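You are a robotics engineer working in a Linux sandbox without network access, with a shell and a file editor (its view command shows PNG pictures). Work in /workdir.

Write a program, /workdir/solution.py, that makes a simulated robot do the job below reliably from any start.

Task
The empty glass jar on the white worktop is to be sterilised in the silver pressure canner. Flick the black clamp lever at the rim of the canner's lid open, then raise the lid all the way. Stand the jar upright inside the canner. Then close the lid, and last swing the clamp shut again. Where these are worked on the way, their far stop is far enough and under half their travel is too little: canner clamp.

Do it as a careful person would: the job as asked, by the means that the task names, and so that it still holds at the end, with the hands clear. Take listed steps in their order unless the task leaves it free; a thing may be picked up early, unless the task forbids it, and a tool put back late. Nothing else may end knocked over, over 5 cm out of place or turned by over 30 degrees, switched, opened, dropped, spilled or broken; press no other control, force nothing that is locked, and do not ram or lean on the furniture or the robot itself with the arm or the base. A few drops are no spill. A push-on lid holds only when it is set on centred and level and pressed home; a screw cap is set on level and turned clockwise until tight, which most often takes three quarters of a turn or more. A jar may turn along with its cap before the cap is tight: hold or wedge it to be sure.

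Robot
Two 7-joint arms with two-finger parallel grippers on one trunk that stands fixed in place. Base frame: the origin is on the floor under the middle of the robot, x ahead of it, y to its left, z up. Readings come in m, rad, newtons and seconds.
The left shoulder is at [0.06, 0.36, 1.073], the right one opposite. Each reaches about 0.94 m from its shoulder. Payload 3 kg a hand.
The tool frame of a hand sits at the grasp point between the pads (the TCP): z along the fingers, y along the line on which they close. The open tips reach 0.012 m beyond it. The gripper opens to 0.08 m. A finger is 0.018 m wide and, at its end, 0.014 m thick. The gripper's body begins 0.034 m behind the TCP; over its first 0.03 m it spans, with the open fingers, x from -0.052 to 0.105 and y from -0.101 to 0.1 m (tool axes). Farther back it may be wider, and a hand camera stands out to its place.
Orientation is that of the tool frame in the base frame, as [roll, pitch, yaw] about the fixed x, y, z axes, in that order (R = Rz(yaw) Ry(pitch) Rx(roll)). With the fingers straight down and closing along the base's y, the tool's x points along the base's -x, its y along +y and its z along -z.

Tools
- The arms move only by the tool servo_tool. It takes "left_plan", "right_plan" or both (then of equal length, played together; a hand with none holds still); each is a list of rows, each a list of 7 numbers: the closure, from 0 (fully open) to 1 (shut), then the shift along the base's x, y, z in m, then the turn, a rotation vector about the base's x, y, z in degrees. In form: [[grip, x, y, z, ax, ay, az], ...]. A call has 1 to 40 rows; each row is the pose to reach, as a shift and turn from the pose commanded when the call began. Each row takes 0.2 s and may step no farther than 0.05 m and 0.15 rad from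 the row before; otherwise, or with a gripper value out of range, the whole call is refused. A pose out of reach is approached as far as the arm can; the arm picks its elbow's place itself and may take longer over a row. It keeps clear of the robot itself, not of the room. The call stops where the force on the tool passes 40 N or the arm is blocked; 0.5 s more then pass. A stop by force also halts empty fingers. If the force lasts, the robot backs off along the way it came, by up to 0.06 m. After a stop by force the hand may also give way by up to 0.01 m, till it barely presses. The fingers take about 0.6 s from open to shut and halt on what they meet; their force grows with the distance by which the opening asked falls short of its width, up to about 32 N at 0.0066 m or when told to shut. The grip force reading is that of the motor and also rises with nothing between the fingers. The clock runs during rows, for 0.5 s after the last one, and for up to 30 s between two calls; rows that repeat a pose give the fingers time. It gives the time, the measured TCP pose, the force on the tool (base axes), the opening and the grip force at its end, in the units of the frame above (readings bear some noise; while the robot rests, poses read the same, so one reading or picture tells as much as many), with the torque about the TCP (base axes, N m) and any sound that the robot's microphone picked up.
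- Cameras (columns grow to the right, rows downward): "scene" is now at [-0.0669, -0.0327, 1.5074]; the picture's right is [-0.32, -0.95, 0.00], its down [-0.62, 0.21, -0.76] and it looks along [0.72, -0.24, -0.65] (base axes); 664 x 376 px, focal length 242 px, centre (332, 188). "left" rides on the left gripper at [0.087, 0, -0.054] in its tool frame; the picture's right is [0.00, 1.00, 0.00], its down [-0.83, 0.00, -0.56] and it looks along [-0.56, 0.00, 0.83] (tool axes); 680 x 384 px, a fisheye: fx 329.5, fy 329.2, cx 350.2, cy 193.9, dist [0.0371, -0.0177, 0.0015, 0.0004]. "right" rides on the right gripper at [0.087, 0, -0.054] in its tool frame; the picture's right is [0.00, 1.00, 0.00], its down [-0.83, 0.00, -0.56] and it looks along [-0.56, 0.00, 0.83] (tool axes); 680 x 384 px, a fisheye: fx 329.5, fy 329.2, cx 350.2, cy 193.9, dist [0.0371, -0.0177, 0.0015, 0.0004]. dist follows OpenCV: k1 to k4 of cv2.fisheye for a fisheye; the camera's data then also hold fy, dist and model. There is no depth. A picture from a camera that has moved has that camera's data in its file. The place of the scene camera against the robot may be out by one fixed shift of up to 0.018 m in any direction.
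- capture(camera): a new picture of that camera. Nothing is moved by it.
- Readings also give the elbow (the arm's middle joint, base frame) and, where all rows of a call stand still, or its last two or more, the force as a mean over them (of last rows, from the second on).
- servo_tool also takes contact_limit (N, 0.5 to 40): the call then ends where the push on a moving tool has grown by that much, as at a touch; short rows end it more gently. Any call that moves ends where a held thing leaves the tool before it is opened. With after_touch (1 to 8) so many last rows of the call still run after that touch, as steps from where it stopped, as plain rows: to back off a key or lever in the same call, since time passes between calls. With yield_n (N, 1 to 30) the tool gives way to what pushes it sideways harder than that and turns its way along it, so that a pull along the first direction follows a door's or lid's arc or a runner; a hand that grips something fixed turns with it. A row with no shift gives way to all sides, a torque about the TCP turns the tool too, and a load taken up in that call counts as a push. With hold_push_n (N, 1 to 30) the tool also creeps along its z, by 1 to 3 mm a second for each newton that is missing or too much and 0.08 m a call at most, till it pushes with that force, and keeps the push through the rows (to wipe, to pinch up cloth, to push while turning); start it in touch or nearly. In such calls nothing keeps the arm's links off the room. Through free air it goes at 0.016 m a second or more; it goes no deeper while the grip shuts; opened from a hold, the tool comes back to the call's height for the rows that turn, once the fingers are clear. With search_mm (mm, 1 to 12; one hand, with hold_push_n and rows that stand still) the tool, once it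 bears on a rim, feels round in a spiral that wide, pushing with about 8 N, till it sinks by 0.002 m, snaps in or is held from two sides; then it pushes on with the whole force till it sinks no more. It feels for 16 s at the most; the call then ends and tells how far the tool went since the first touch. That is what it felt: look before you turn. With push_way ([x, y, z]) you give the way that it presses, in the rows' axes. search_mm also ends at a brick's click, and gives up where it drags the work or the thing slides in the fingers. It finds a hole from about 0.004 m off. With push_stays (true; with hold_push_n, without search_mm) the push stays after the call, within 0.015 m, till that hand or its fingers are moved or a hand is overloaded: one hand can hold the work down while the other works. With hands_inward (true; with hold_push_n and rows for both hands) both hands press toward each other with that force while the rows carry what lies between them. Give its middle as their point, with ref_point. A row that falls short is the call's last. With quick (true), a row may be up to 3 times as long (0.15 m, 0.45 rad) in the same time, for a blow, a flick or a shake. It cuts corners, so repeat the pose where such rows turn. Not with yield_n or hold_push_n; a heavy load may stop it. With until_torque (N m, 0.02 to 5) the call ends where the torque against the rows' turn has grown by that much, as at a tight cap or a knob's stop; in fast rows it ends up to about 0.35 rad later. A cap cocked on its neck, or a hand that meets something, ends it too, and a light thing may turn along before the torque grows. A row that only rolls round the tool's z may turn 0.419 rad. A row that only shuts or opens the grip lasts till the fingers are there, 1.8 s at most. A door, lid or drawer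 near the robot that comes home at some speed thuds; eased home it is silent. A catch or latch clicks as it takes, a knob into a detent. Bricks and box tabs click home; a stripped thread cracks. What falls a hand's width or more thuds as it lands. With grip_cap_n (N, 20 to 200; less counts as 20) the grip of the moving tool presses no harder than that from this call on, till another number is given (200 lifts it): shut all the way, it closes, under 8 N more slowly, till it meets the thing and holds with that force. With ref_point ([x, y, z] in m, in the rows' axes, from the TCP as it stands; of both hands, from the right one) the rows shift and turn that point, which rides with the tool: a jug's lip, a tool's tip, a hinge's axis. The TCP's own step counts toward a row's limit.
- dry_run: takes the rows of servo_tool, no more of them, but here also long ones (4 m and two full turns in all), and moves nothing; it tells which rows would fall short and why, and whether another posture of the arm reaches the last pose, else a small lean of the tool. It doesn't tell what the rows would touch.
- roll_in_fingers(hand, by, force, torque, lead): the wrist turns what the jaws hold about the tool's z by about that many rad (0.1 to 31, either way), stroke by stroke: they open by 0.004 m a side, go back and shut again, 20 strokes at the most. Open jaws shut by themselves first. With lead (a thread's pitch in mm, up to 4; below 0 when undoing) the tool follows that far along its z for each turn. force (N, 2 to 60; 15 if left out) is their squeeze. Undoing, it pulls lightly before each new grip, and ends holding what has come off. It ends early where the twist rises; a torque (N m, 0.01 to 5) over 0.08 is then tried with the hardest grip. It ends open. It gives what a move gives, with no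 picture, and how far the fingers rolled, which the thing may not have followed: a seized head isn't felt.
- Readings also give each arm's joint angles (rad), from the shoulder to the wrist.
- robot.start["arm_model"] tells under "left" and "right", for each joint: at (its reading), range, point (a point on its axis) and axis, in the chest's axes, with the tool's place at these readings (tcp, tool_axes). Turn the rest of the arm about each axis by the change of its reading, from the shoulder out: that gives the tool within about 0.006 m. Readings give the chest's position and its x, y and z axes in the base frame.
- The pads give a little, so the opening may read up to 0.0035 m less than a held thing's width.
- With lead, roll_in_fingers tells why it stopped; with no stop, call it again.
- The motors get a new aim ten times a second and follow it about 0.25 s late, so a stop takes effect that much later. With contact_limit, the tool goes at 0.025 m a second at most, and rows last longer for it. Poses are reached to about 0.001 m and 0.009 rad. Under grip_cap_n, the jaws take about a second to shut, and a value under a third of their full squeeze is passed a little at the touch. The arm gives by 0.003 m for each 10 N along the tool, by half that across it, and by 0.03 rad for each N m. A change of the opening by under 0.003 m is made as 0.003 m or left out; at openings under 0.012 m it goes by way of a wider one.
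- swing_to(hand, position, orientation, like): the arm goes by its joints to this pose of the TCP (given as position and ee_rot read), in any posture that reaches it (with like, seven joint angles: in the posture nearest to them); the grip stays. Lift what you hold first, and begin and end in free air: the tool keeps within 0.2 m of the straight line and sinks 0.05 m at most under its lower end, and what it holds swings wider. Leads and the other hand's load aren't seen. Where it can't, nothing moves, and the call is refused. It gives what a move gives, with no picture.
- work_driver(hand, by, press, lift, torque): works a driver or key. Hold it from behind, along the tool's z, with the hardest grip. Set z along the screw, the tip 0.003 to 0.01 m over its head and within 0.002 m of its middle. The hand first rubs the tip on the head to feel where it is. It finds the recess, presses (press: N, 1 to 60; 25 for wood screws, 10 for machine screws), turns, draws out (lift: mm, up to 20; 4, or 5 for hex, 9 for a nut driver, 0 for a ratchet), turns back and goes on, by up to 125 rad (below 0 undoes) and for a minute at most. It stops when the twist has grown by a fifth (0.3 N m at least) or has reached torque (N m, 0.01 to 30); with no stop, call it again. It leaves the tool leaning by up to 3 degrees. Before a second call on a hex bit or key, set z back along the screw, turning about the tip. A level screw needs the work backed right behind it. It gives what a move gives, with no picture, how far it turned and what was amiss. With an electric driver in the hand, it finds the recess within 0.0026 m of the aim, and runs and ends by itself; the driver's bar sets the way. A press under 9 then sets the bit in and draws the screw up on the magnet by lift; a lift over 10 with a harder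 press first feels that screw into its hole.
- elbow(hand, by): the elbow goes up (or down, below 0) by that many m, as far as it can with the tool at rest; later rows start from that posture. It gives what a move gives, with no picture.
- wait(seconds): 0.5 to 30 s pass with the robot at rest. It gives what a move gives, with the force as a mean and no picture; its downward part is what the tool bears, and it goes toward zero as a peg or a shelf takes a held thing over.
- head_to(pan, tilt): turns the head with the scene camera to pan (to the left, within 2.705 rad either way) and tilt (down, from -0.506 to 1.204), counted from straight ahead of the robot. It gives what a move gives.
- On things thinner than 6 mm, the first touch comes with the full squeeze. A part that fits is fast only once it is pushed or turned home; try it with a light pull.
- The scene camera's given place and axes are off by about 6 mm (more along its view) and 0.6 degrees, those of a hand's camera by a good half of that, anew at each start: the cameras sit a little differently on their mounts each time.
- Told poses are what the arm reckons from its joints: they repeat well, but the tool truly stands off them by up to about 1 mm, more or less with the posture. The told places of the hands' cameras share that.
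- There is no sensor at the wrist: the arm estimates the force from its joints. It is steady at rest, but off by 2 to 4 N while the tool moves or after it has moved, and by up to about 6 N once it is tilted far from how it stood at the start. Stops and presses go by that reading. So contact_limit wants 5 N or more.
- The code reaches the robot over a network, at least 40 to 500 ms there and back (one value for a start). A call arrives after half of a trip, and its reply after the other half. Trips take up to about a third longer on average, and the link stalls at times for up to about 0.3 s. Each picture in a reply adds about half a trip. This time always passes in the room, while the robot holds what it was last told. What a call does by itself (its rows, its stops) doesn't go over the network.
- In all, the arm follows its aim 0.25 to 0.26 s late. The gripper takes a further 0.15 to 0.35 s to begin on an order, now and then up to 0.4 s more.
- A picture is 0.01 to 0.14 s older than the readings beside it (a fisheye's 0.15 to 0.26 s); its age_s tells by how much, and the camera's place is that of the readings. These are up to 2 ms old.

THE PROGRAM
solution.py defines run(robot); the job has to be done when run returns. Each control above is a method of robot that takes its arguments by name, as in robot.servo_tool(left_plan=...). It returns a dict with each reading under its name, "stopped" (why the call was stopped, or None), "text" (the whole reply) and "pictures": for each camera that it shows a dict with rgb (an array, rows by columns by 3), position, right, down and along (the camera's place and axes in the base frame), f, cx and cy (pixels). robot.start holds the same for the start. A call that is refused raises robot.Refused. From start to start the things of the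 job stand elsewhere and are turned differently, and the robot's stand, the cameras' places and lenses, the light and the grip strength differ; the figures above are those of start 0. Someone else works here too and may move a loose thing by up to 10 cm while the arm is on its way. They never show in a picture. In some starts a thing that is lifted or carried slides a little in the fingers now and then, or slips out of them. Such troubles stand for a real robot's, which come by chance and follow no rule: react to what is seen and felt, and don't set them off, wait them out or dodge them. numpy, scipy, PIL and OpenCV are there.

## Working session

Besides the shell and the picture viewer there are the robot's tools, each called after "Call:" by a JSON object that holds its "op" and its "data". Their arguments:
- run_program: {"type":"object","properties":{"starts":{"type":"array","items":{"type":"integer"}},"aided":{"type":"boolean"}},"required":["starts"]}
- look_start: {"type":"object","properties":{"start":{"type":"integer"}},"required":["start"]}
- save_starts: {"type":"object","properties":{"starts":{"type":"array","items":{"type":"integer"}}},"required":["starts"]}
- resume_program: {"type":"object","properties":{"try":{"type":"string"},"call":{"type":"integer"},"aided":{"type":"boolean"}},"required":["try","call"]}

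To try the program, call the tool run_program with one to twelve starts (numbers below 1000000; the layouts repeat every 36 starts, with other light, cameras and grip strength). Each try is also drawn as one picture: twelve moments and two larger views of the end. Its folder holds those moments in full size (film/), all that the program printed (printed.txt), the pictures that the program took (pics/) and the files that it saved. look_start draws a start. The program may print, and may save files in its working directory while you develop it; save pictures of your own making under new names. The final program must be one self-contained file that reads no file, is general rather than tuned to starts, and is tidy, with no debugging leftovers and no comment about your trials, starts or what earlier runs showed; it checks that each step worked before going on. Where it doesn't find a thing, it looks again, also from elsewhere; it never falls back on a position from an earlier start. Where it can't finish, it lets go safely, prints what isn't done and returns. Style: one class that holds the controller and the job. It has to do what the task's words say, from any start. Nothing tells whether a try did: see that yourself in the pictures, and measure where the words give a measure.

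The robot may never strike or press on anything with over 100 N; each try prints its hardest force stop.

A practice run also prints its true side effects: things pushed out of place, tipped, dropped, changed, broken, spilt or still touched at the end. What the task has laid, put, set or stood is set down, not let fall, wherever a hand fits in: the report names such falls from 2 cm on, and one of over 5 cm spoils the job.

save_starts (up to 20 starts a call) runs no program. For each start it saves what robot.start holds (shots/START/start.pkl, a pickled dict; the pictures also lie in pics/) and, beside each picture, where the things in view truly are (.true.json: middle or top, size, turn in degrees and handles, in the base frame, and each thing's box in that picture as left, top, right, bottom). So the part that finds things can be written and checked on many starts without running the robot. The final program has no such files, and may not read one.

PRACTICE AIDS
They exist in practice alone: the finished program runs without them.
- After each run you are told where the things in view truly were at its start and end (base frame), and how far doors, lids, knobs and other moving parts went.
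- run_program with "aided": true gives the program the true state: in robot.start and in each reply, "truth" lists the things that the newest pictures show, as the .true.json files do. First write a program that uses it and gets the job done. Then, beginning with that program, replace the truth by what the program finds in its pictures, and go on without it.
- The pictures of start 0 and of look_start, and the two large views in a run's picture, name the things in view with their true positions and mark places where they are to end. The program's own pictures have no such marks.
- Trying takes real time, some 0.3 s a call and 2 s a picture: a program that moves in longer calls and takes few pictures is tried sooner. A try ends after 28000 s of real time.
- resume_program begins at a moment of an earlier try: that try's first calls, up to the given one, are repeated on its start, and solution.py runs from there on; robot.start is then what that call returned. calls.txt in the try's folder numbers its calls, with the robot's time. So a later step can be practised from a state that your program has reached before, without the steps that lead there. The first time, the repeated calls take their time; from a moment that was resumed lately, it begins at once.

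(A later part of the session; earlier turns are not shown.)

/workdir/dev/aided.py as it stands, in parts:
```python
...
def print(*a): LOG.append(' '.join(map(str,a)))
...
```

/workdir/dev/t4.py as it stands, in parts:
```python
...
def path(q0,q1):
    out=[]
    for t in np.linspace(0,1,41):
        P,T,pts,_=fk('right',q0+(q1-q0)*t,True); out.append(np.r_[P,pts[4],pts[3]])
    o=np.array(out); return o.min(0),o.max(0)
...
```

View /tmp/m.png

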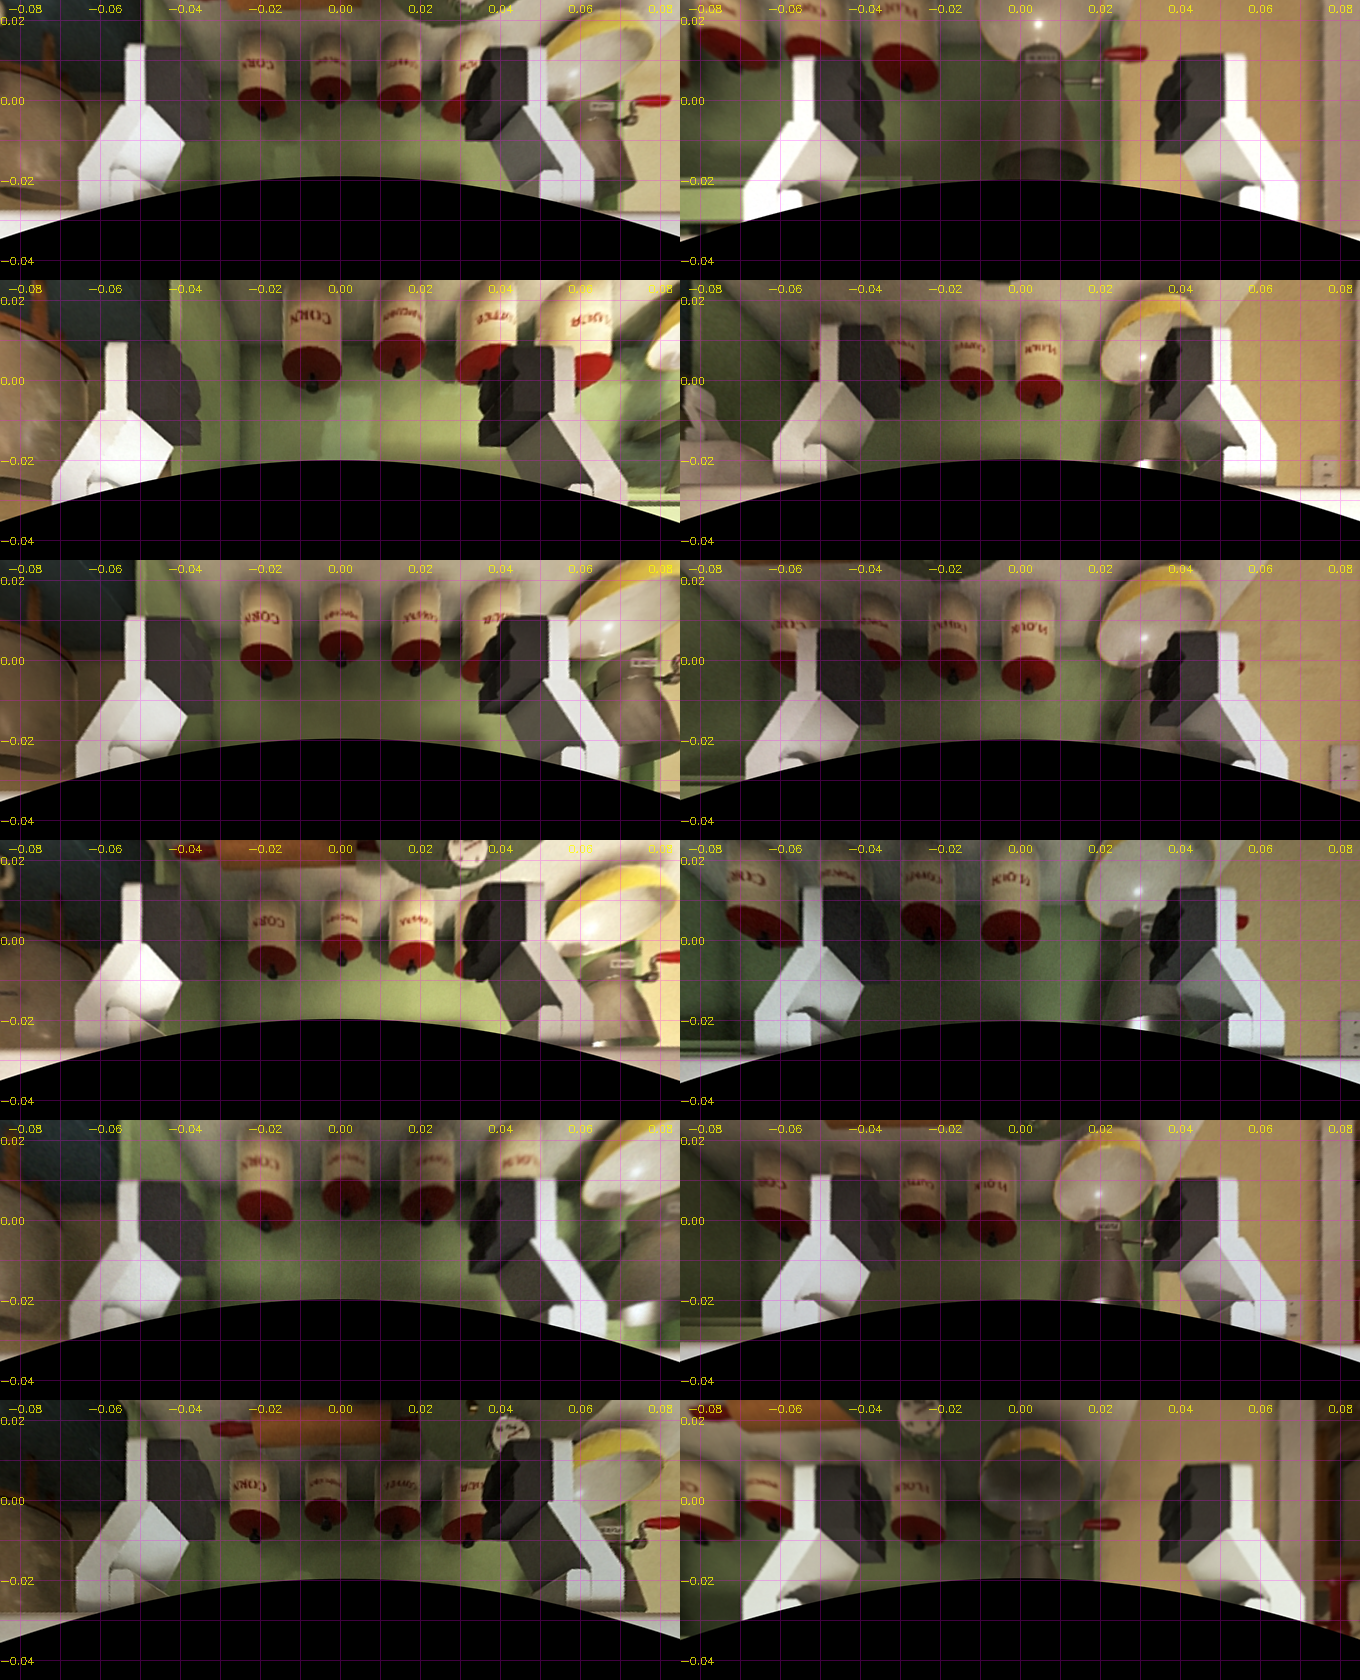

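```bash
cd /workdir/dev; cat > data.py <<'E'
import glob,pickle,os,numpy as np
from cam import *
def load(run):
    saved,_=pickle.load(open(run+'/caps.pkl','rb'))
    files=[f for f in sorted(glob.glob(run+'/pics/*.png')) if not os.path.basename(f).startswith('000_')]
    out=[]
    for (name,c,meta,truth,pose,op),f in zip(saved,files):
        p={k:(np.array(v) if isinstance(v,list) else v) for k,v in meta.items()}
        p['rgb']=np.array(Image.open(f).convert('RGB'))
        out.append(dict(name=name,cam=c,pic=p,truth={t['name']:t for t in truth or []},pose=pose,opening=op,file=f,run=run))
    return out
def runs(pat='009_*'): return sorted(glob.glob('/workdir/runs/'+pat),key=lambda r:int(r.split('start')[-1]))
E
python - <<'E'
from data import *
ims=[]
for r in runs()[:8]:
    d=load(r)
    ims.append([x for x in d if x['name']=='shut'][0]['pic']['rgb'])
Image.fromarray(np.vstack([np.hstack(ims[i:i+2]) for i in range(0,8,2)])).save('/tmp/m.png')
print(d[2]['truth'])
E
```

```text
{'canner clamp': {'name': 'canner clamp', 'centre': [0.473, 0.229, 1.094], 'handles': [[0.469, 0.229, 1.103]], 'moves': 'turns', 'axis': [0.0, 0.0, 1.0], 'pivot': [0.469, 0.229, 1.079], 'now': 0.0, 'shut_open': [0.0, 90.0]}, 'canner lid': {'name': 'canner lid', 'centre': [0.6, 0.229, 1.08], 'handles': [[0.55, 0.229, 1.11]], 'moves': 'turns', 'axis': [0.0, 1.0, 0.0], 'pivot': [0.725, 0.229, 1.075], 'now': -0.0, 'shut_open': [0.0, 100.0]}, 'cream jar': {'name': 'cream jar', 'centre': [0.696, -0.023, 0.959], 'size': [0.078, 0.075, 0.118], 'yaw': -95.0, 'tilt': 0, 'foot_top_z': [0.9, 1.018]}, 'canner vent': {'name': 'canner vent', 'centre': [0.595, 0.169, 1.1], 'handles': [[0.592, 0.169, 1.106]], 'moves': 'turns', 'axis': [0.0, 1.0, 0.0], 'pivot': [0.6, 0.169, 1.089], 'now': -0.0, 'shut_open':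 [0.0, 50.0]}, 'pressure canner': {'name': 'pressure canner', 'centre': [0.596, 0.229, 0.985], 'size': [0.314, 0.272, 0.17], 'yaw': -90.0, 'tilt': 0, 'foot_top_z': [0.9, 1.07], 'handles': [[0.6, 0.083, 1.04], [0.6, 0.375, 1.04]]}}
```

View /tmp/m.png

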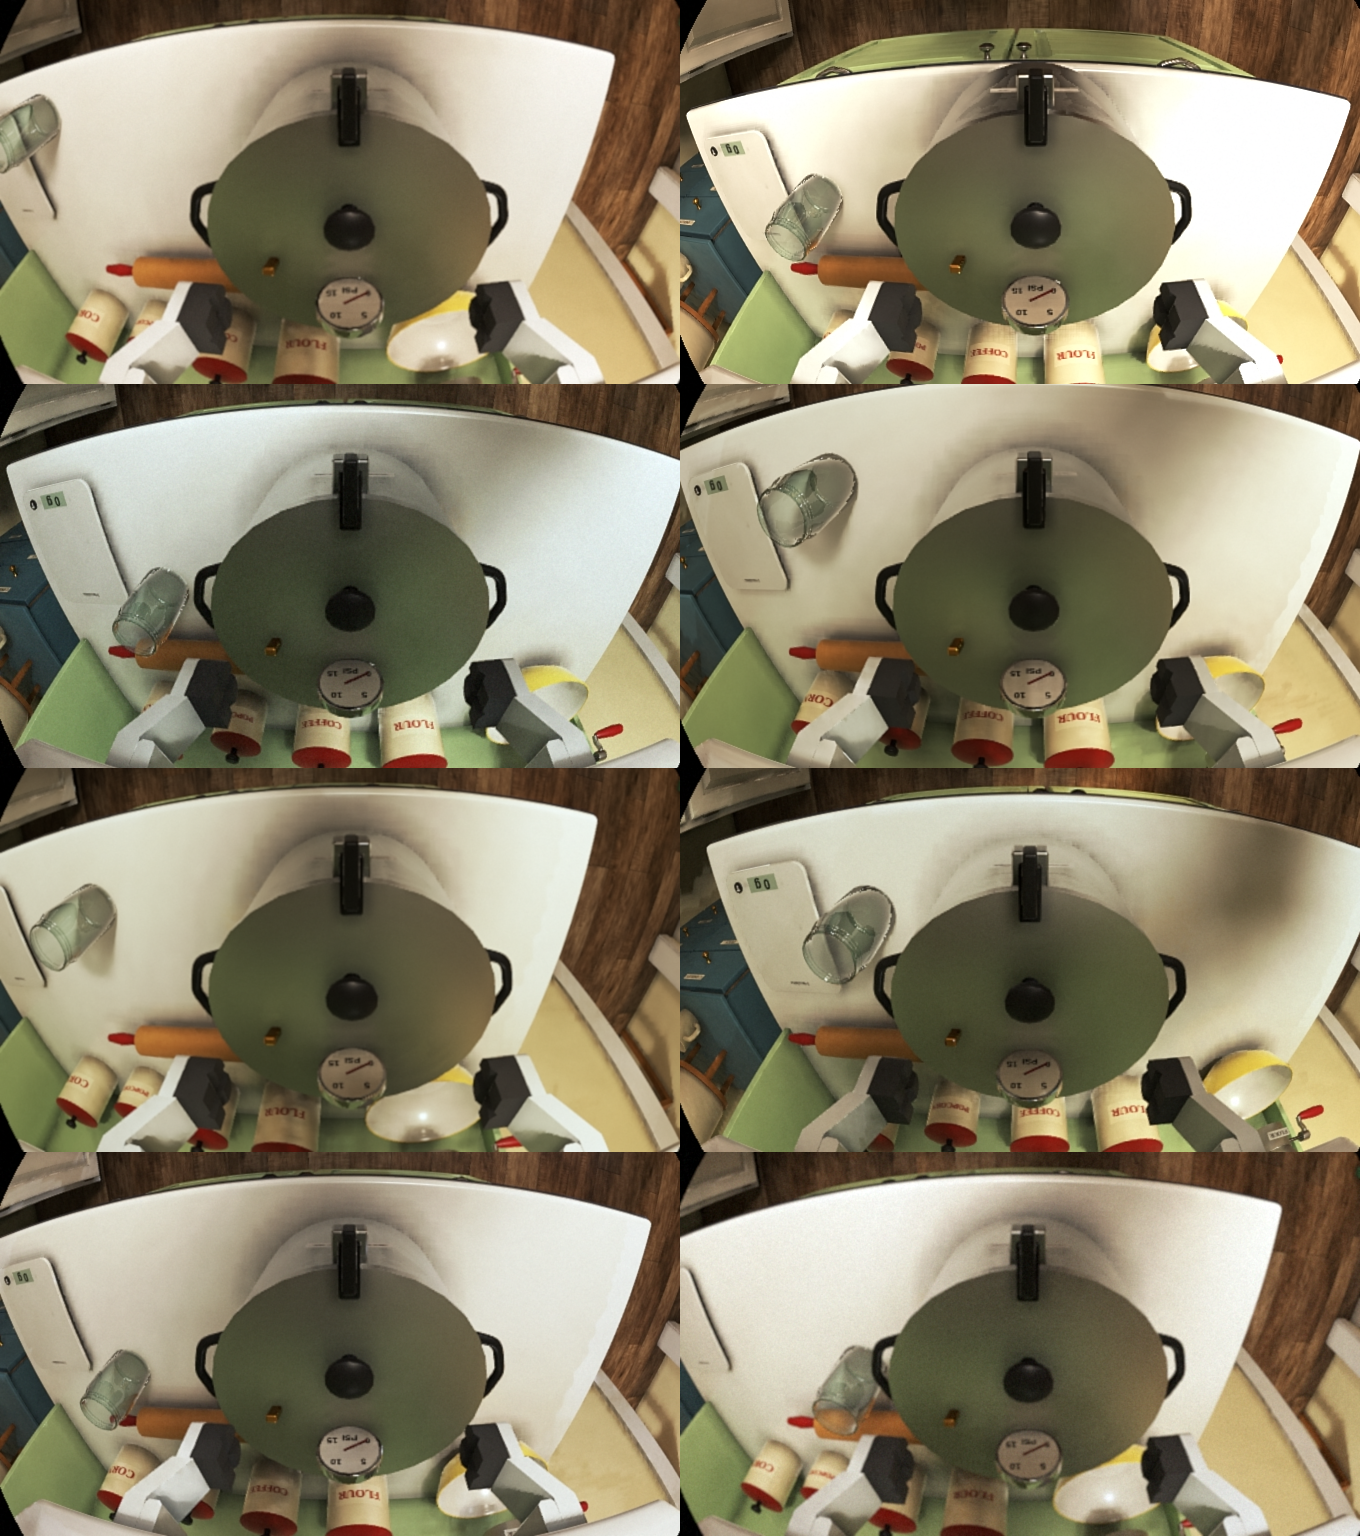

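```bash
cd /workdir/dev; python - <<'E'
from data import *
ims=[]
d=load('/workdir/runs/009_start7')
for n in 'unclamped open jar_wide jar_near jar_gripped over_pot in_pot placed open_jar knob30'.split():
    im=[x for x in d if x['name']==n][0]['pic']['rgb'].copy(); cv2.putText(im,n,(5,20),0,0.7,(255,0,255),2); ims.append(im)
Image.fromarray(np.vstack([np.hstack(ims[i:i+2]) for i in range(0,10,2)])).save('/tmp/m.png')
E
```

```text
(no output)
```

View /tmp/m.png

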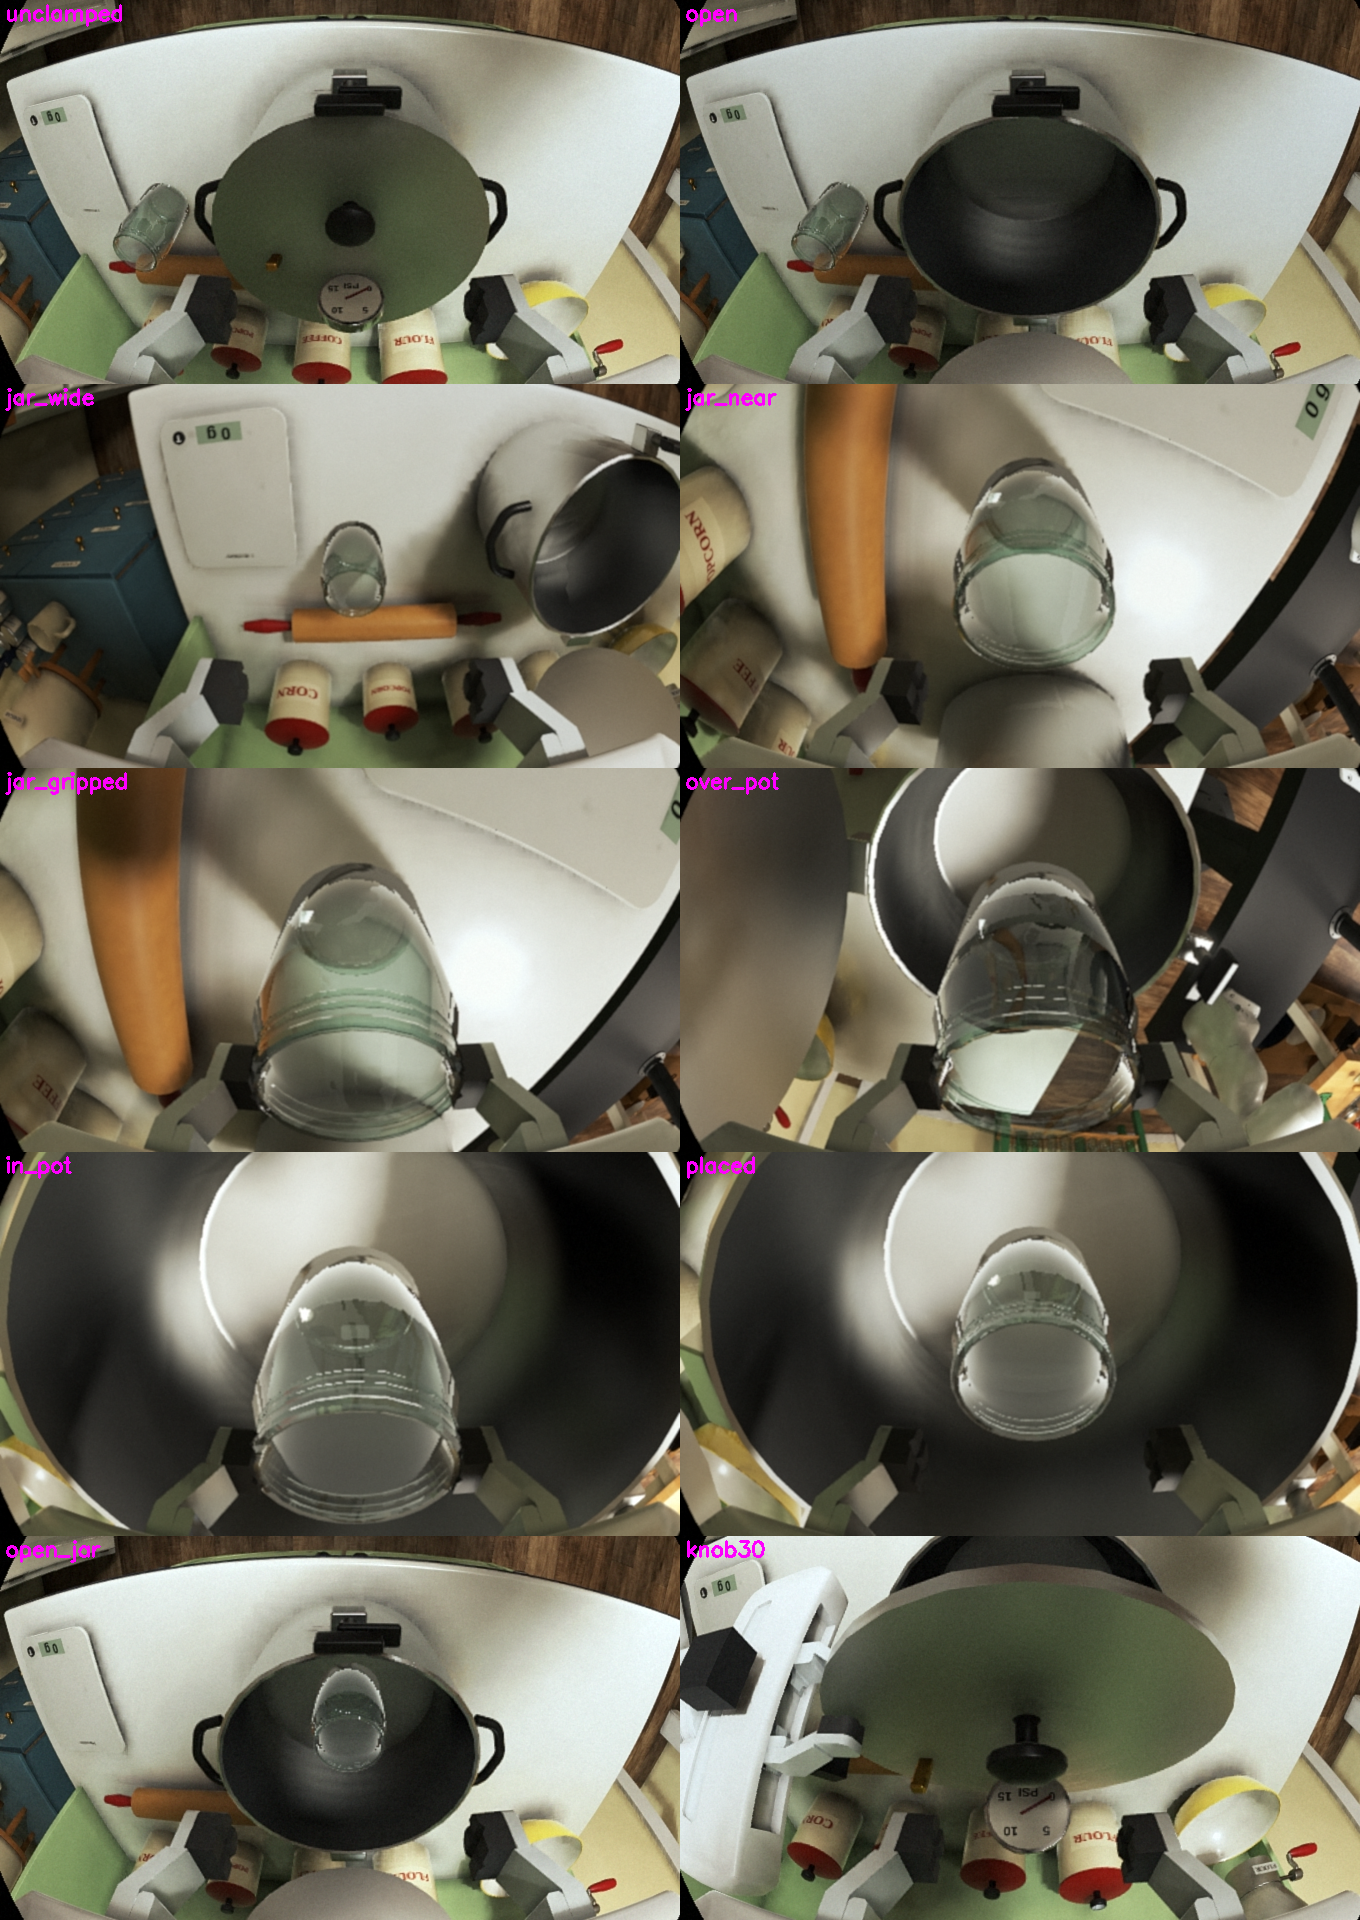

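```bash
cd /workdir; sed -e 's/T \[[^]]*\]//' runs/009_start25/log.txt | awk '/^hand/{f=1} f' | cut -c1-300 | head -24; echo; sed -e 's/T \[[^]]*\]//' runs/009_start32/log.txt | awk '/^hand/{f=1} f' | cut -c1-300 | head -24
```

```text
hand left 0.822263641541015 0.8666221783453272
park       73.8 l [0.3291, 0.4402, 1.3301] err [-0.9  0.2  0.1] 0.2 F [-1.1, -1.1, -1.6]  op 0.08 0.1 q [0.05, -0.78, -0.18, 2.07, -0.13, 1.84, -0.11]  
jar look   78.6 r [0.5987, -0.1553, 1.2503] err [-0.3 -0.3  0.3] 0.4 F [0.4, 2.4, -0.4]  op 0.0795 0.0 q [2.37, -0.19, -1.88, 1.52, -0.18, 1.57, 0.48]  
   look jar_wide lid [0.774, 0.215, 1.075] [-0.01, 1.0, 0.0] 73.0 clamp 90.0 jar [0.757, -0.155, 0.959] 0
over jar   84.2 r [0.7567, -0.1548, 1.0602] err [-0.3  0.2  0.2] 0.4 F [-0.2, 2.3, 1.0]  op 0.0795 0.0 q [2.77, -0.89, -2.02, 1.2, -0.79, 1.48, -1.23]  
   look jar_near lid [0.774, 0.215, 1.075] [-0.01, 1.0, 0.0] 73.0 clamp 90.0 jar [0.766, -0.085, 0.959] 0
back       86.3 r [0.6185, -0.1559, 1.1584] err [-0.5 -0.9 -1.6] 0.4 F [1.0, 0.3, -0.8]  op 0.0795 0.1 q [2.25, -0.53, -1.62, 1.69, -0.54, 1.44, -1.15]  
jar look   90.5 r [0.599, -0.0849, 1.2502] err [-0.   0.1  0.2] 0.5 F [0.3, 1.8, -0.5]  op 0.0795 0.1 q [2.67, -0.36, -1.95, 1.37, -0.33, 1.64, 0.68]  
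   look jar_wide lid [0.774, 0.215, 1.075] [-0.01, 1.0, 0.0] 73.0 clamp 90.0 jar [0.766, -0.085, 0.959] 0
!!over jar 96.3 r [0.7463, -0.0858, 1.0611] err [-19.7  -0.8   1.1] 0.5 F [1.0, 1.0, -0.2]  op 0.0795 0.0 q [2.85, -1.21, -1.59, 1.07, -1.25, 1.72, -1.15]   right hand out of reach, approached as far as the arm can: row 20 (row 20: joint 1 at its end (1 is at the shoulder); short by 0.019 m and 0.0 
   look jar_near lid [0.774, 0.215, 1.075] [-0.01, 1.0, 0.0] 73.0 clamp 90.0 jar [0.766, -0.085, 0.959] 0
!!jar      97.7 r [0.7482, -0.0861, 1.0591] err [-17.8  -1.1  48.1] 0.5 F [0.2, 2.0, 1.3]  op 0.0795 0.0 q [2.86, -1.21, -1.59, 1.06, -1.25, 1.72, -1.15]   right hand out of reach, approached as far as the arm can: row 1 (row 1: joint 1 at its end (1 is at the shoulder); short by 0.03 m and 0.0 rad)
grip       99.7 r [0.7483, -0.0863, 1.0591] err [ 0.1 -0.2  0. ] 0.1 F [0.2, 1.9, 1.4]  op 0.0 25.8 q [2.86, -1.21, -1.59, 1.06, -1.25, 1.72, -1.15]  
   look jar_gripped lid [0.774, 0.215, 1.075] [-0.01, 1.0, 0.0] 73.0 clamp 90.0 jar [0.766, -0.085, 0.959] 0
!!lift     101.0 r [0.7495, -0.0872, 1.0577] err [-16.5  -2.2  17.7] 0.3 F [1.7, 2.3, 0.1]  op 0.0 25.4 q [2.86, -1.24, -1.56, 1.06, -1.29, 1.74, -1.14]   right hand out of reach, approached as far as the arm can: row 1 (row 1: joint 1 at its end (1 is at the shoulder); short by 0.011 m and 0.0 rad)
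   look jar_lifted lid [0.774, 0.215, 1.075] [-0.01, 1.0, 0.0] 73.0 clamp 90.0 jar [0.766, -0.085, 0.959] 0
grip       103.2 r [0.7497, -0.0876, 1.0577] err [ 0.2 -0.4  0. ] 0.0 F [1.9, 1.8, 0.4]  op 0.0798 0.1 q [2.86, -1.24, -1.56, 1.06, -1.29, 1.74, -1.14]  
back       105.0 r [0.6199, -0.0857, 1.1598] err [ 0.9 -0.7 -0.2] 0.6 F [1.1, -0.2, -1.2]  op 0.0798 0.0 q [2.57, -1.1, -1.32, 1.51, -1.11, 1.83, -0.89]  
jar look   109.2 r [0.5998, -0.0851, 1.2503] err [ 0.8 -0.1  0.3] 0.3 F [2.0, 2.4, -0.4]  op 0.0798 0.0 q [2.58, -0.77, -1.45, 1.33, -0.8, 1.83, 0.92]  
   look jar_wide lid [0.774, 0.215, 1.075] [-0.01, 1.0, 0.0] 73.0 clamp 90.0 jar [0.766, -0.085, 0.959] 0
!!over jar 114.5 r [0.7466, -0.0856, 1.0605] err [-19.4  -0.6   0.5] 0.4 F [1.2, 1.3, -1.5]  op 0.0798 0.0 q [2.86, -1.23, -1.57, 1.07, -1.27, 1.74, -1.14]   right hand out of reach, approached as far as the arm can: row 20 (row 20: joint 1 at its end (1 is at the shoulder); short by 0.02 m and 0.0 
   look jar_near lid [0.774, 0.215, 1.075] [-0.01, 1.0, 0.0] 73.0 clamp 90.0 jar [0.766, -0.085, 0.959] 0
!!jar      115.9 r [0.7481, -0.0866, 1.0591] err [-17.9  -1.6  48.1] 0.4 F [0.5, 1.6, -0.9]  op 0.0798 0.0 q [2.86, -1.2, -1.61, 1.06, -1.24, 1.71, -1.15]   right hand out of reach, approached as far as the arm can: row 1 (row 1: joint 1 at its end (1 is at the shoulder); short by 0.029 m and 0.0 ra
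grip       117.8 r [0.7481, -0.0868, 1.0591] err [ 0.  -0.2  0. ] 0.0 F [0.4, 1.6, -0.9]  op 0.0 34.6 q [2.86, -1.2, -1.61, 1.06, -1.24, 1.71, -1.15]  

hand left 0.7996872849236004 0.773747374793608
park       82.9 l [0.3294, 0.4399, 1.33] err [-0.6 -0.1  0. ] 0.1 F [1.1, -1.6, 0.7]  op 0.0799 0.0 q [-0.11, -0.76, -0.1, 2.07, -0.07, 1.83, -0.19]  
jar look   86.0 r [0.4988, -0.1302, 1.2505] err [-0.2  0.8  0.5] 0.2 F [-0.1, 1.3, -0.2]  op 0.0799 0.1 q [0.49, -0.2, -0.0, 1.83, -0.0, 1.51, 0.48]  
   look jar_wide lid [0.674, 0.274, 1.075] [-0.01, 1.0, 0.0] 85.9 clamp 83.4 jar [0.658, -0.131, 0.959] 0
over jar   91.8 r [0.6576, -0.1311, 1.0605] err [-0.4 -0.1  0.5] 0.3 F [0.8, 1.2, 0.1]  op 0.0799 0.1 q [0.56, 0.29, -0.22, 1.72, 0.07, 1.14, -1.51]  
   look jar_near lid [0.674, 0.274, 1.075] [-0.01, 1.0, 0.0] 85.9 clamp 83.4 jar [0.658, -0.131, 0.959] 0
jar        95.3 r [0.6581, -0.1311, 1.0117] err [ 0.1 -0.1  0.7] 0.3 F [-0.5, 0.5, 1.2]  op 0.0799 0.0 q [0.55, 0.34, -0.2, 1.78, 0.07, 1.03, -1.52]  
grip       97.5 r [0.6579, -0.1309, 1.0159] err [-0.1  0.1  4.9] 0.2 F [-1.9, 0.9, 7.5]  op 0.0687 28.9 q [0.55, 0.33, -0.2, 1.77, 0.08, 1.04, -1.52]  
   look jar_gripped lid [0.674, 0.274, 1.075] [-0.01, 1.0, 0.0] 85.9 clamp 83.4 jar [0.658, -0.131, 0.959] 0
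lift       99.6 r [0.6578, -0.1309, 1.0409] err [-0.2  0.1  0.9] 0.1 F [0.4, 1.5, -2.4]  op 0.0687 29.1 q [0.55, 0.31, -0.2, 1.74, 0.07, 1.1, -1.51]  
   look jar_lifted lid [0.674, 0.274, 1.075] [-0.01, 1.0, 0.0] 85.9 clamp 83.4 jar [0.658, -0.131, 0.984] 0
!!relay    102.4 r [0.5472, -0.0421, 1.0413] err [ 55.5 -44.3   1.3] 0.3 F [1.2, 2.2, -0.2]  op 0.0 17.0 q [0.68, 0.13, -0.1, 1.99, 0.02, 1.03, -1.27] stopped in row 6 (right hand): the held thing left the tool; the commanded pose is now the measured one 
set        106.6 r [0.4914, 0.0024, 1.0002] err [-0.3  0.2  0.2] 0.1 F [-0.4, 2.8, 2.6]  op 0.0 22.4 q [0.74, 0.12, -0.04, 2.1, 0.01, 0.91, -1.14]  
grip       108.7 r [0.4915, 0.0022, 1.0004] err [-0.2  0.   0.4] 0.1 F [-0.3, 2.8, 2.7]  op 0.0799 0.1 q [0.74, 0.12, -0.04, 2.1, 0.01, 0.91, -1.14]  
up         110.4 r [0.4911, 0.0023, 1.07] err [-0.6  0.1  0. ] 0.1 F [-0.4, 0.8, 0.1]  op 0.0799 0.1 q [0.73, 0.05, -0.04, 2.01, 0.01, 1.08, -1.14]  
   look jar_near lid [0.674, 0.274, 1.075] [-0.01, 1.0, 0.0] 85.9 clamp 83.4 jar [0.602, -0.071, 0.959] 0
up         112.7 r [0.492, 0.0018, 1.2008] err [ 0.3 -0.4  0.8] 0.0 F [0.2, 1.9, 0.7]  op 0.0799 0.0 q [0.72, 0.0, -0.02, 1.74, 0.01, 1.41, -1.14]  
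park       116.6 r [0.3294, -0.4204, 1.3302] err [-0.6 -0.4  0.2] 0.5 F [-0.6, 2.4, -0.4]  op 0.0799 0.1 q [0.19, -0.81, -0.21, 2.08, -0.15, 1.85, 0.0]  
jar look   120.7 l [0.4984, -0.071, 1.2496] err [-0.6  0.  -0.4] 0.2 F [0.0, 0.8, 0.3]  op 0.0799 0.0 q [0.19, 0.26, 0.71, 1.34, -0.17, 1.61, 0.88]  
   look jar_wide lid [0.674, 0.274, 1.075] [-0.01, 1.0, 0.0] 85.9 clamp 83.4 jar [0.602, -0.071, 0.959] 0
over jar   125.2 l [0.6012, -0.0712, 1.0596] err [-0.8 -0.2 -0.4] 0.4 F [0.3, -0.3, 0.1]  op 0.0799 0.1 q [0.26, 0.52, 0.53, 1.45, -0.26, 1.25, 1.98]  
   look jar_near lid [0.674, 0.274, 1.075] [-0.01, 1.0, 0.0] 85.9 clamp 83.4 jar [0.602, -0.071, 0.959] 0
jar        128.6 l [0.6015, -0.0707, 1.0112] err [-0.5  0.3  0.2] 0.4 F [-1.7, 0.2, 0.7]  op 0.0799 0.0 q [0.27, 0.55, 0.51, 1.52, -0.28, 1.14, 1.99]  
grip       130.8 l [0.602, -0.0712, 1.0141] err [ 0.  -0.2  3.1] 0.2 F [-1.3, 0.8, 4.0]  op 0.0653 29.4 q [0.27, 0.55, 0.51, 1.51, -0.28, 1.15, 1.99]  
```

```bash
cd /workdir; python - <<'E'
import json,glob,numpy as np
for s in range(36):
    T={}
    for c in ('scene','left','right'):
        d=json.load(open(f'shots/{s}/pics/000_{c}.true.json'))
        d=d if isinstance(d,list) else d.get('things',d)
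        for t in d: T.setdefault(t['name'],t)
    l=T['canner lid']; j=T['cream jar']
    print(s,l['centre'][:2],l['axis'],j['centre'][:2],[ (k.replace('baking dresser ',''),v['centre']) for k,v in T.items() if 'canner' not in k and 'jar' not in k])
E
```

```text
0 [0.6, 0.04] [0.0, 1.0, 0.0] [0.519, -0.175] []
1 [0.55, 0.257] [0.0, 1.0, 0.0] [0.464, -0.218] [('nutmeg tin', [0.806, -0.038, 1.391]), ('allspice tin', [0.809, -0.113, 1.391]), ('left door', [0.739, 0.054, 1.631]), ('ginger tin', [0.808, 0.106, 1.391]), ('cinnamon tin', [0.809, 0.18, 1.391]), ('flour cupboard door', [0.739, 0.425, 1.761])]
2 [0.6, 0.058] [0.0, 1.0, 0.0] [0.618, -0.178] [('mustard tin', [0.858, -0.212, 1.391]), ('right door', [0.789, -0.254, 1.631]), ('paprika tin', [0.857, -0.138, 1.391]), ('thyme tin', [0.856, -0.365, 1.391]), ('allspice tin', [0.859, -0.063, 1.391])]
3 [0.555, 0.1] [0.0, 1.0, 0.0] [0.477, -0.153] [('nutmeg tin', [0.856, -0.038, 1.391]), ('right door', [0.789, -0.304, 1.631]), ('cloves tin', [0.856, 0.032, 1.391])]
4 [0.499, 0.15] [0.0, 1.0, 0.0] [0.563, -0.179] [('left door', [0.739, 0.104, 1.631])]
5 [0.6, 0.055] [0.0, 1.0, 0.0] [0.547, -0.215] [('allspice tin', [0.859, -0.113, 1.391]), ('right door', [0.789, -0.304, 1.631]), ('nutmeg tin', [0.856, -0.037, 1.391])]
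6 [0.65, 0.0] [0.0, 1.0, 0.0] [0.592, -0.216] []
7 [0.6, 0.066] [0.0, 1.0, 0.0] [0.683, -0.217] [('cinnamon tin', [0.859, 0.18, 1.391]), ('ginger tin', [0.858, 0.106, 1.391]), ('left door', [0.789, 0.054, 1.631]), ('cloves tin', [0.856, 0.032, 1.391])]
8 [0.6, -0.026] [0.0, 1.0, 0.0] [0.58, -0.277] [('paprika tin', [0.857, -0.238, 1.391]), ('allspice tin', [0.859, -0.163, 1.391]), ('right door', [0.789, -0.354, 1.631]), ('mustard tin', [0.858, -0.312, 1.391]), ('nutmeg tin', [0.856, -0.088, 1.391])]
9 [0.6, 0.262] [0.0, 1.0, 0.0] [0.495, -0.128] []
10 [0.681, 0.1] [0.0, 1.0, 0.0] [0.594, -0.157] []
11 [0.6, 0.299] [0.0, 1.0, 0.0] [0.562, -0.075] []
12 [0.65, 0.111] [0.0, 1.0, 0.0] [0.58, -0.113] []
13 [0.651, 0.05] [0.0, 1.0, 0.0] [0.694, -0.203] [('cinnamon tin', [0.859, 0.13, 1.391]), ('ginger tin', [0.858, 0.056, 1.391])]
14 [0.6, 0.232] [0.0, 1.0, 0.0] [0.64, -0.051] []
15 [0.55, 0.049] [0.0, 1.0, 0.0] [0.504, -0.178] [('right door', [0.739, -0.254, 1.631]), ('left door', [0.739, 0.104, 1.631])]
16 [0.635, 0.1] [0.0, 1.0, 0.0] [0.606, -0.161] []
17 [0.6, 0.196] [0.0, 1.0, 0.0] [0.692, -0.071] []
18 [0.6, 0.056] [0.0, 1.0, 0.0] [0.597, -0.178] [('ginger tin', [0.858, 0.156, 1.391]), ('left door', [0.789, 0.104, 1.631]), ('cinnamon tin', [0.858, 0.23, 1.391]), ('cloves tin', [0.856, 0.082, 1.391]), ('nutmeg tin', [0.856, 0.013, 1.391])]
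19 [0.55, 0.271] [0.0, 1.0, 0.0] [0.554, -0.17] []
20 [0.55, 0.326] [0.0, 1.0, 0.0] [0.5, -0.117] [('ginger tin', [0.808, 0.156, 1.391]), ('left door', [0.739, 0.104, 1.631]), ('mustard tin', [0.808, -0.212, 1.391])]
21 [0.55, -0.013] [0.0, 1.0, 0.0] [0.516, -0.237] [('cinnamon tin', [0.808, 0.13, 1.391]), ('nutmeg tin', [0.806, -0.087, 1.391]), ('ginger tin', [0.808, 0.056, 1.391]), ('cloves tin', [0.806, -0.018, 1.391]), ('right door', [0.739, -0.354, 1.631]), ('sage tin', [0.807, -0.389, 1.391]), ('left door', [0.739, 0.004, 1.631])]
22 [0.55, -0.053] [0.0, 1.0, 0.0] [0.526, -0.266] [('right door', [0.739, -0.354, 1.631]), ('cinnamon tin', [0.808, 0.13, 1.391]), ('left door', [0.739, 0.004, 1.631]), ('ginger tin', [0.808, 0.056, 1.391]), ('paprika tin', [0.807, -0.238, 1.391]), ('mustard tin', [0.808, -0.312, 1.391]), ('sage tin', [0.807, -0.389, 1.391]), ('cloves tin', [0.806, -0.018, 1.391]), ('allspice tin', [0.809, -0.163, 1.391])]
23 [0.6, 0.048] [0.0, 1.0, 0.0] [0.585, -0.162] []
24 [0.6, 0.134] [0.0, 1.0, 0.0] [0.526, -0.126] [('nutmeg tin', [0.856, -0.087, 1.391]), ('cloves tin', [0.856, -0.018, 1.391]), ('left door', [0.789, 0.004, 1.631])]
25 [0.65, 0.214] [0.0, 1.0, 0.0] [0.757, -0.155] []
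26 [0.6, 0.282] [0.0, 1.0, 0.0] [0.6, -0.158] [('cinnamon tin', [0.859, 0.18, 1.391])]
27 [0.6, 0.11] [0.0, 1.0, 0.0] [0.616, -0.156] []
28 [0.6, 0.229] [0.0, 1.0, 0.0] [0.696, -0.023] []
29 [0.55, 0.204] [0.0, 1.0, 0.0] [0.479, -0.147] [('cinnamon tin', [0.809, 0.23, 1.391]), ('left door', [0.739, 0.104, 1.631]), ('ginger tin', [0.808, 0.156, 1.391])]
30 [0.55, 0.087] [0.0, 1.0, 0.0] [0.42, -0.126] [('left door', [0.739, 0.104, 1.631])]
31 [0.65, 0.121] [0.0, 1.0, 0.0] [0.6, -0.194] []
32 [0.55, 0.273] [0.0, 1.0, 0.0] [0.658, -0.131] []
33 [0.55, 0.039] [0.0, 1.0, 0.0] [0.621, -0.191] [('paprika tin', [0.807, -0.188, 1.391]), ('cloves tin', [0.806, 0.032, 1.391]), ('allspice tin', [0.809, -0.113, 1.391]), ('mustard tin', [0.808, -0.262, 1.391]), ('right door', [0.739, -0.304, 1.631]), ('nutmeg tin', [0.806, -0.038, 1.391]), ('sage tin', [0.807, -0.339, 1.391]), ('left door', [0.739, 0.054, 1.631]), ('thyme tin', [0.806, -0.415, 1.391])]
34 [0.65, 0.097] [0.0, 1.0, 0.0] [0.568, -0.128] []
35 [0.6, 0.094] [0.0, 1.0, 0.0] [0.691, -0.174] [('cinnamon tin', [0.859, 0.13, 1.391])]
```

```bash
cd /workdir/dev; cat > per.py <<'E'
import numpy as np, cv2
from scipy.spatial.transform import Rotation

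def project(view, points):
    d = np.asarray(points) - view['position']
    x, y, z = d @ view['right'], d @ view['down'], d @ view['along']
    if 'dist' in view:
        r = np.hypot(x, y) + 1e-9
        t = np.arctan2(r, z)
        k = t * np.polyval([*view['dist'][::-1], 1], t * t) / r
    else:
        k = 1 / np.maximum(z, 1e-3)
    return np.stack([view['cx'] + view['f'] * k * x, view['cy'] + view.get('fy', view['f']) * k * y], -1)

def sample(image, uv):
    flat = uv.reshape(-1, uv.shape[-2], 2).astype(np.float32)
    out = [cv2.remap(image, flat[i:i+20000], None, cv2.INTER_LINEAR, borderValue=np.nan) for i in range(0,len(flat),20000)]
    return np.concatenate(out).reshape(uv.shape[:-1])

def prepare(p):
    v = {k: (np.array(x, float) if k in ('position','right','down','along','dist') else x) for k, x in p.items()}
    g = np.log(np.asarray(p['rgb'], np.float32).mean(2) + 12)
    v['grey'] = cv2.GaussianBlur(g, (0, 0), 0.8)
    return v

def steps(view, edges, gap, image=None):
    """brightness step from the left to the right of each edge piece (…,N,2,3)"""
    uv = project(view, edges)
    mid, t = uv.mean(-2), uv[..., 1, :] - uv[..., 0, :]
    n = gap * np.stack([-t[..., 1], t[..., 0]], -1) / (np.linalg.norm(t, axis=-1, keepdims=True) + 1e-9)
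    im = view['grey'] if image is None else image
    return np.nan_to_num(sample(im, mid + n) - sample(im, mid - n))

def pieces(points, n=1):
    p = np.array(points, float)
    t = np.linspace(0, len(p) - 1, (len(p) - 1) * n + 1)
    q = np.stack([np.interp(t, np.arange(len(p)), p[:, i]) for i in range(3)], -1)
    return np.stack([q[:-1], q[1:]], 1)

def grid(centre, spans, counts):
    axes = [c + np.linspace(-s, s, n) for c, s, n in zip(centre, spans, counts)]
    return np.stack(np.meshgrid(*axes, indexing='ij'), -1).reshape(-1, len(centre))
E
cat > t6.py <<'E'
from per import *
import pickle,sys
from PIL import Image
def finger_edges():
    x=0.009
    E=np.concatenate([pieces([(x,0.049,-0.003),(x,0.049,0.011)],10),
        pieces([(x,0.041,-0.012),(x,0.048,-0.005)],8),
        pieces([(x,0.054,0.011),(x,0.054,-0.003)],5),
        pieces([(x,0.055,-0.0053),(x,0.065,-0.018)],5),
        pieces([(x,0.0495,0.012),(x,0.0535,0.012)],3)])
    return np.concatenate([E,E[:,::-1]*[1,-1,1]])
F=finger_edges()
def toolview(p,pos,R):
    v=prepare(p); v['position']=R.T@(v['position']-pos)
    for k in ('right','down','along'): v[k]=R.T@v[k]
    return v
def calib(views):
    c=np.zeros(3)
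    for span,n,gap in ((0.008,17,2.5),(0.0015,7,1.5),(0.0005,7,1.0)):
        G=grid(c,[span]*3,[n]*3)
        sc=sum(np.tanh(steps(v,F-G[:,None,None],gap)/0.8).mean(1) for v in views)/len(views)
        c=G[sc.argmax()]
    return c,sc.max()
if __name__=='__main__':
    out=[];tiles=[]
    for s in range(36):
        st=pickle.load(open(f'../shots/{s}/start.pkl','rb'))
        for h in ('left','right'):
            R=Rotation.from_euler('xyz',st[h+'_ee_rot']).as_matrix()
            v=toolview(st['pictures'][h],np.array(st[h+'_position']),R)
            c,sc=calib([v]); out.append(np.r_[c*1000,sc,(v['position']+c)*1000])
            if h=='left' and s<12:
                im=cv2.resize(v['rgb'],None,fx=2,fy=2,interpolation=cv2.INTER_CUBIC)
                for a in project(v,F-c).mean(1): cv2.circle(im,tuple(np.round(a*2+0.5).astype(int)),1,(255,0,255),-1)
                tiles.append(np.hstack([im[520:,200:540],im[520:,860:1200]]))
    out=np.array(out); np.set_printoptions(precision=2,suppress=True)
    print(out[:16]); print(out.mean(0),out.std(0),out.min(0),out.max(0),sep='\n')
    Image.fromarray(np.vstack([np.hstack(tiles[i:i+2]) for i in range(0,12,2)])).save('/tmp/m.png')
E
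time python t6.py
```

```text
[[ -6.     2.83   5.     0.47  81.2    2.35 -47.8 ]
 [  2.     1.    -4.67   0.59  89.     1.47 -56.87]
 [ -3.33   0.33   1.67   0.53  83.57   0.13 -51.53]
 [  2.    -2.5    3.17   0.59  88.8   -1.94 -49.63]
 [  5.83  -3.    -3.83   0.53  92.43  -2.61 -56.83]
 [ -6.17   0.     5.83   0.56  80.03  -0.66 -47.17]
 [  3.83  -1.33  -6.5    0.52  90.43  -0.65 -59.37]
 [  5.67   0.33  -1.33   0.48  91.57   0.25 -53.73]
 [ -2.    -1.83  -0.17   0.56  85.01  -2.55 -53.12]
 [ -2.    -1.5    0.83   0.61  84.59  -1.08 -51.84]
 [ -1.67   0.67   3.67   0.53  85.33   0.13 -49.23]
 [ -3.67  -2.     4.     0.6   83.43  -1.28 -48.8 ]
 [ -3.5   -3.67   4.5    0.49  82.5   -3.7  -48.7 ]
 [  1.67   1.67  -5.33   0.59  88.57   1.16 -58.23]
 [ -0.17   0.17  -3.     0.61  85.73  -0.01 -56.2 ]
 [  3.17  -2.    -8.     0.54  89.97  -2.23 -60.2 ]]
[ -0.96  -0.18   0.19   0.54  85.68  -0.18 -52.54]
[3.13 1.98 3.52 0.04 3.06 1.94 3.49]
[ -6.33  -4.    -8.     0.44  80.03  -3.7  -60.2 ]
[  5.83   5.     8.     0.64  92.43   5.22 -45.22]
real	0m9.153s
user	0m8.442s
sys	0m0.866s
```

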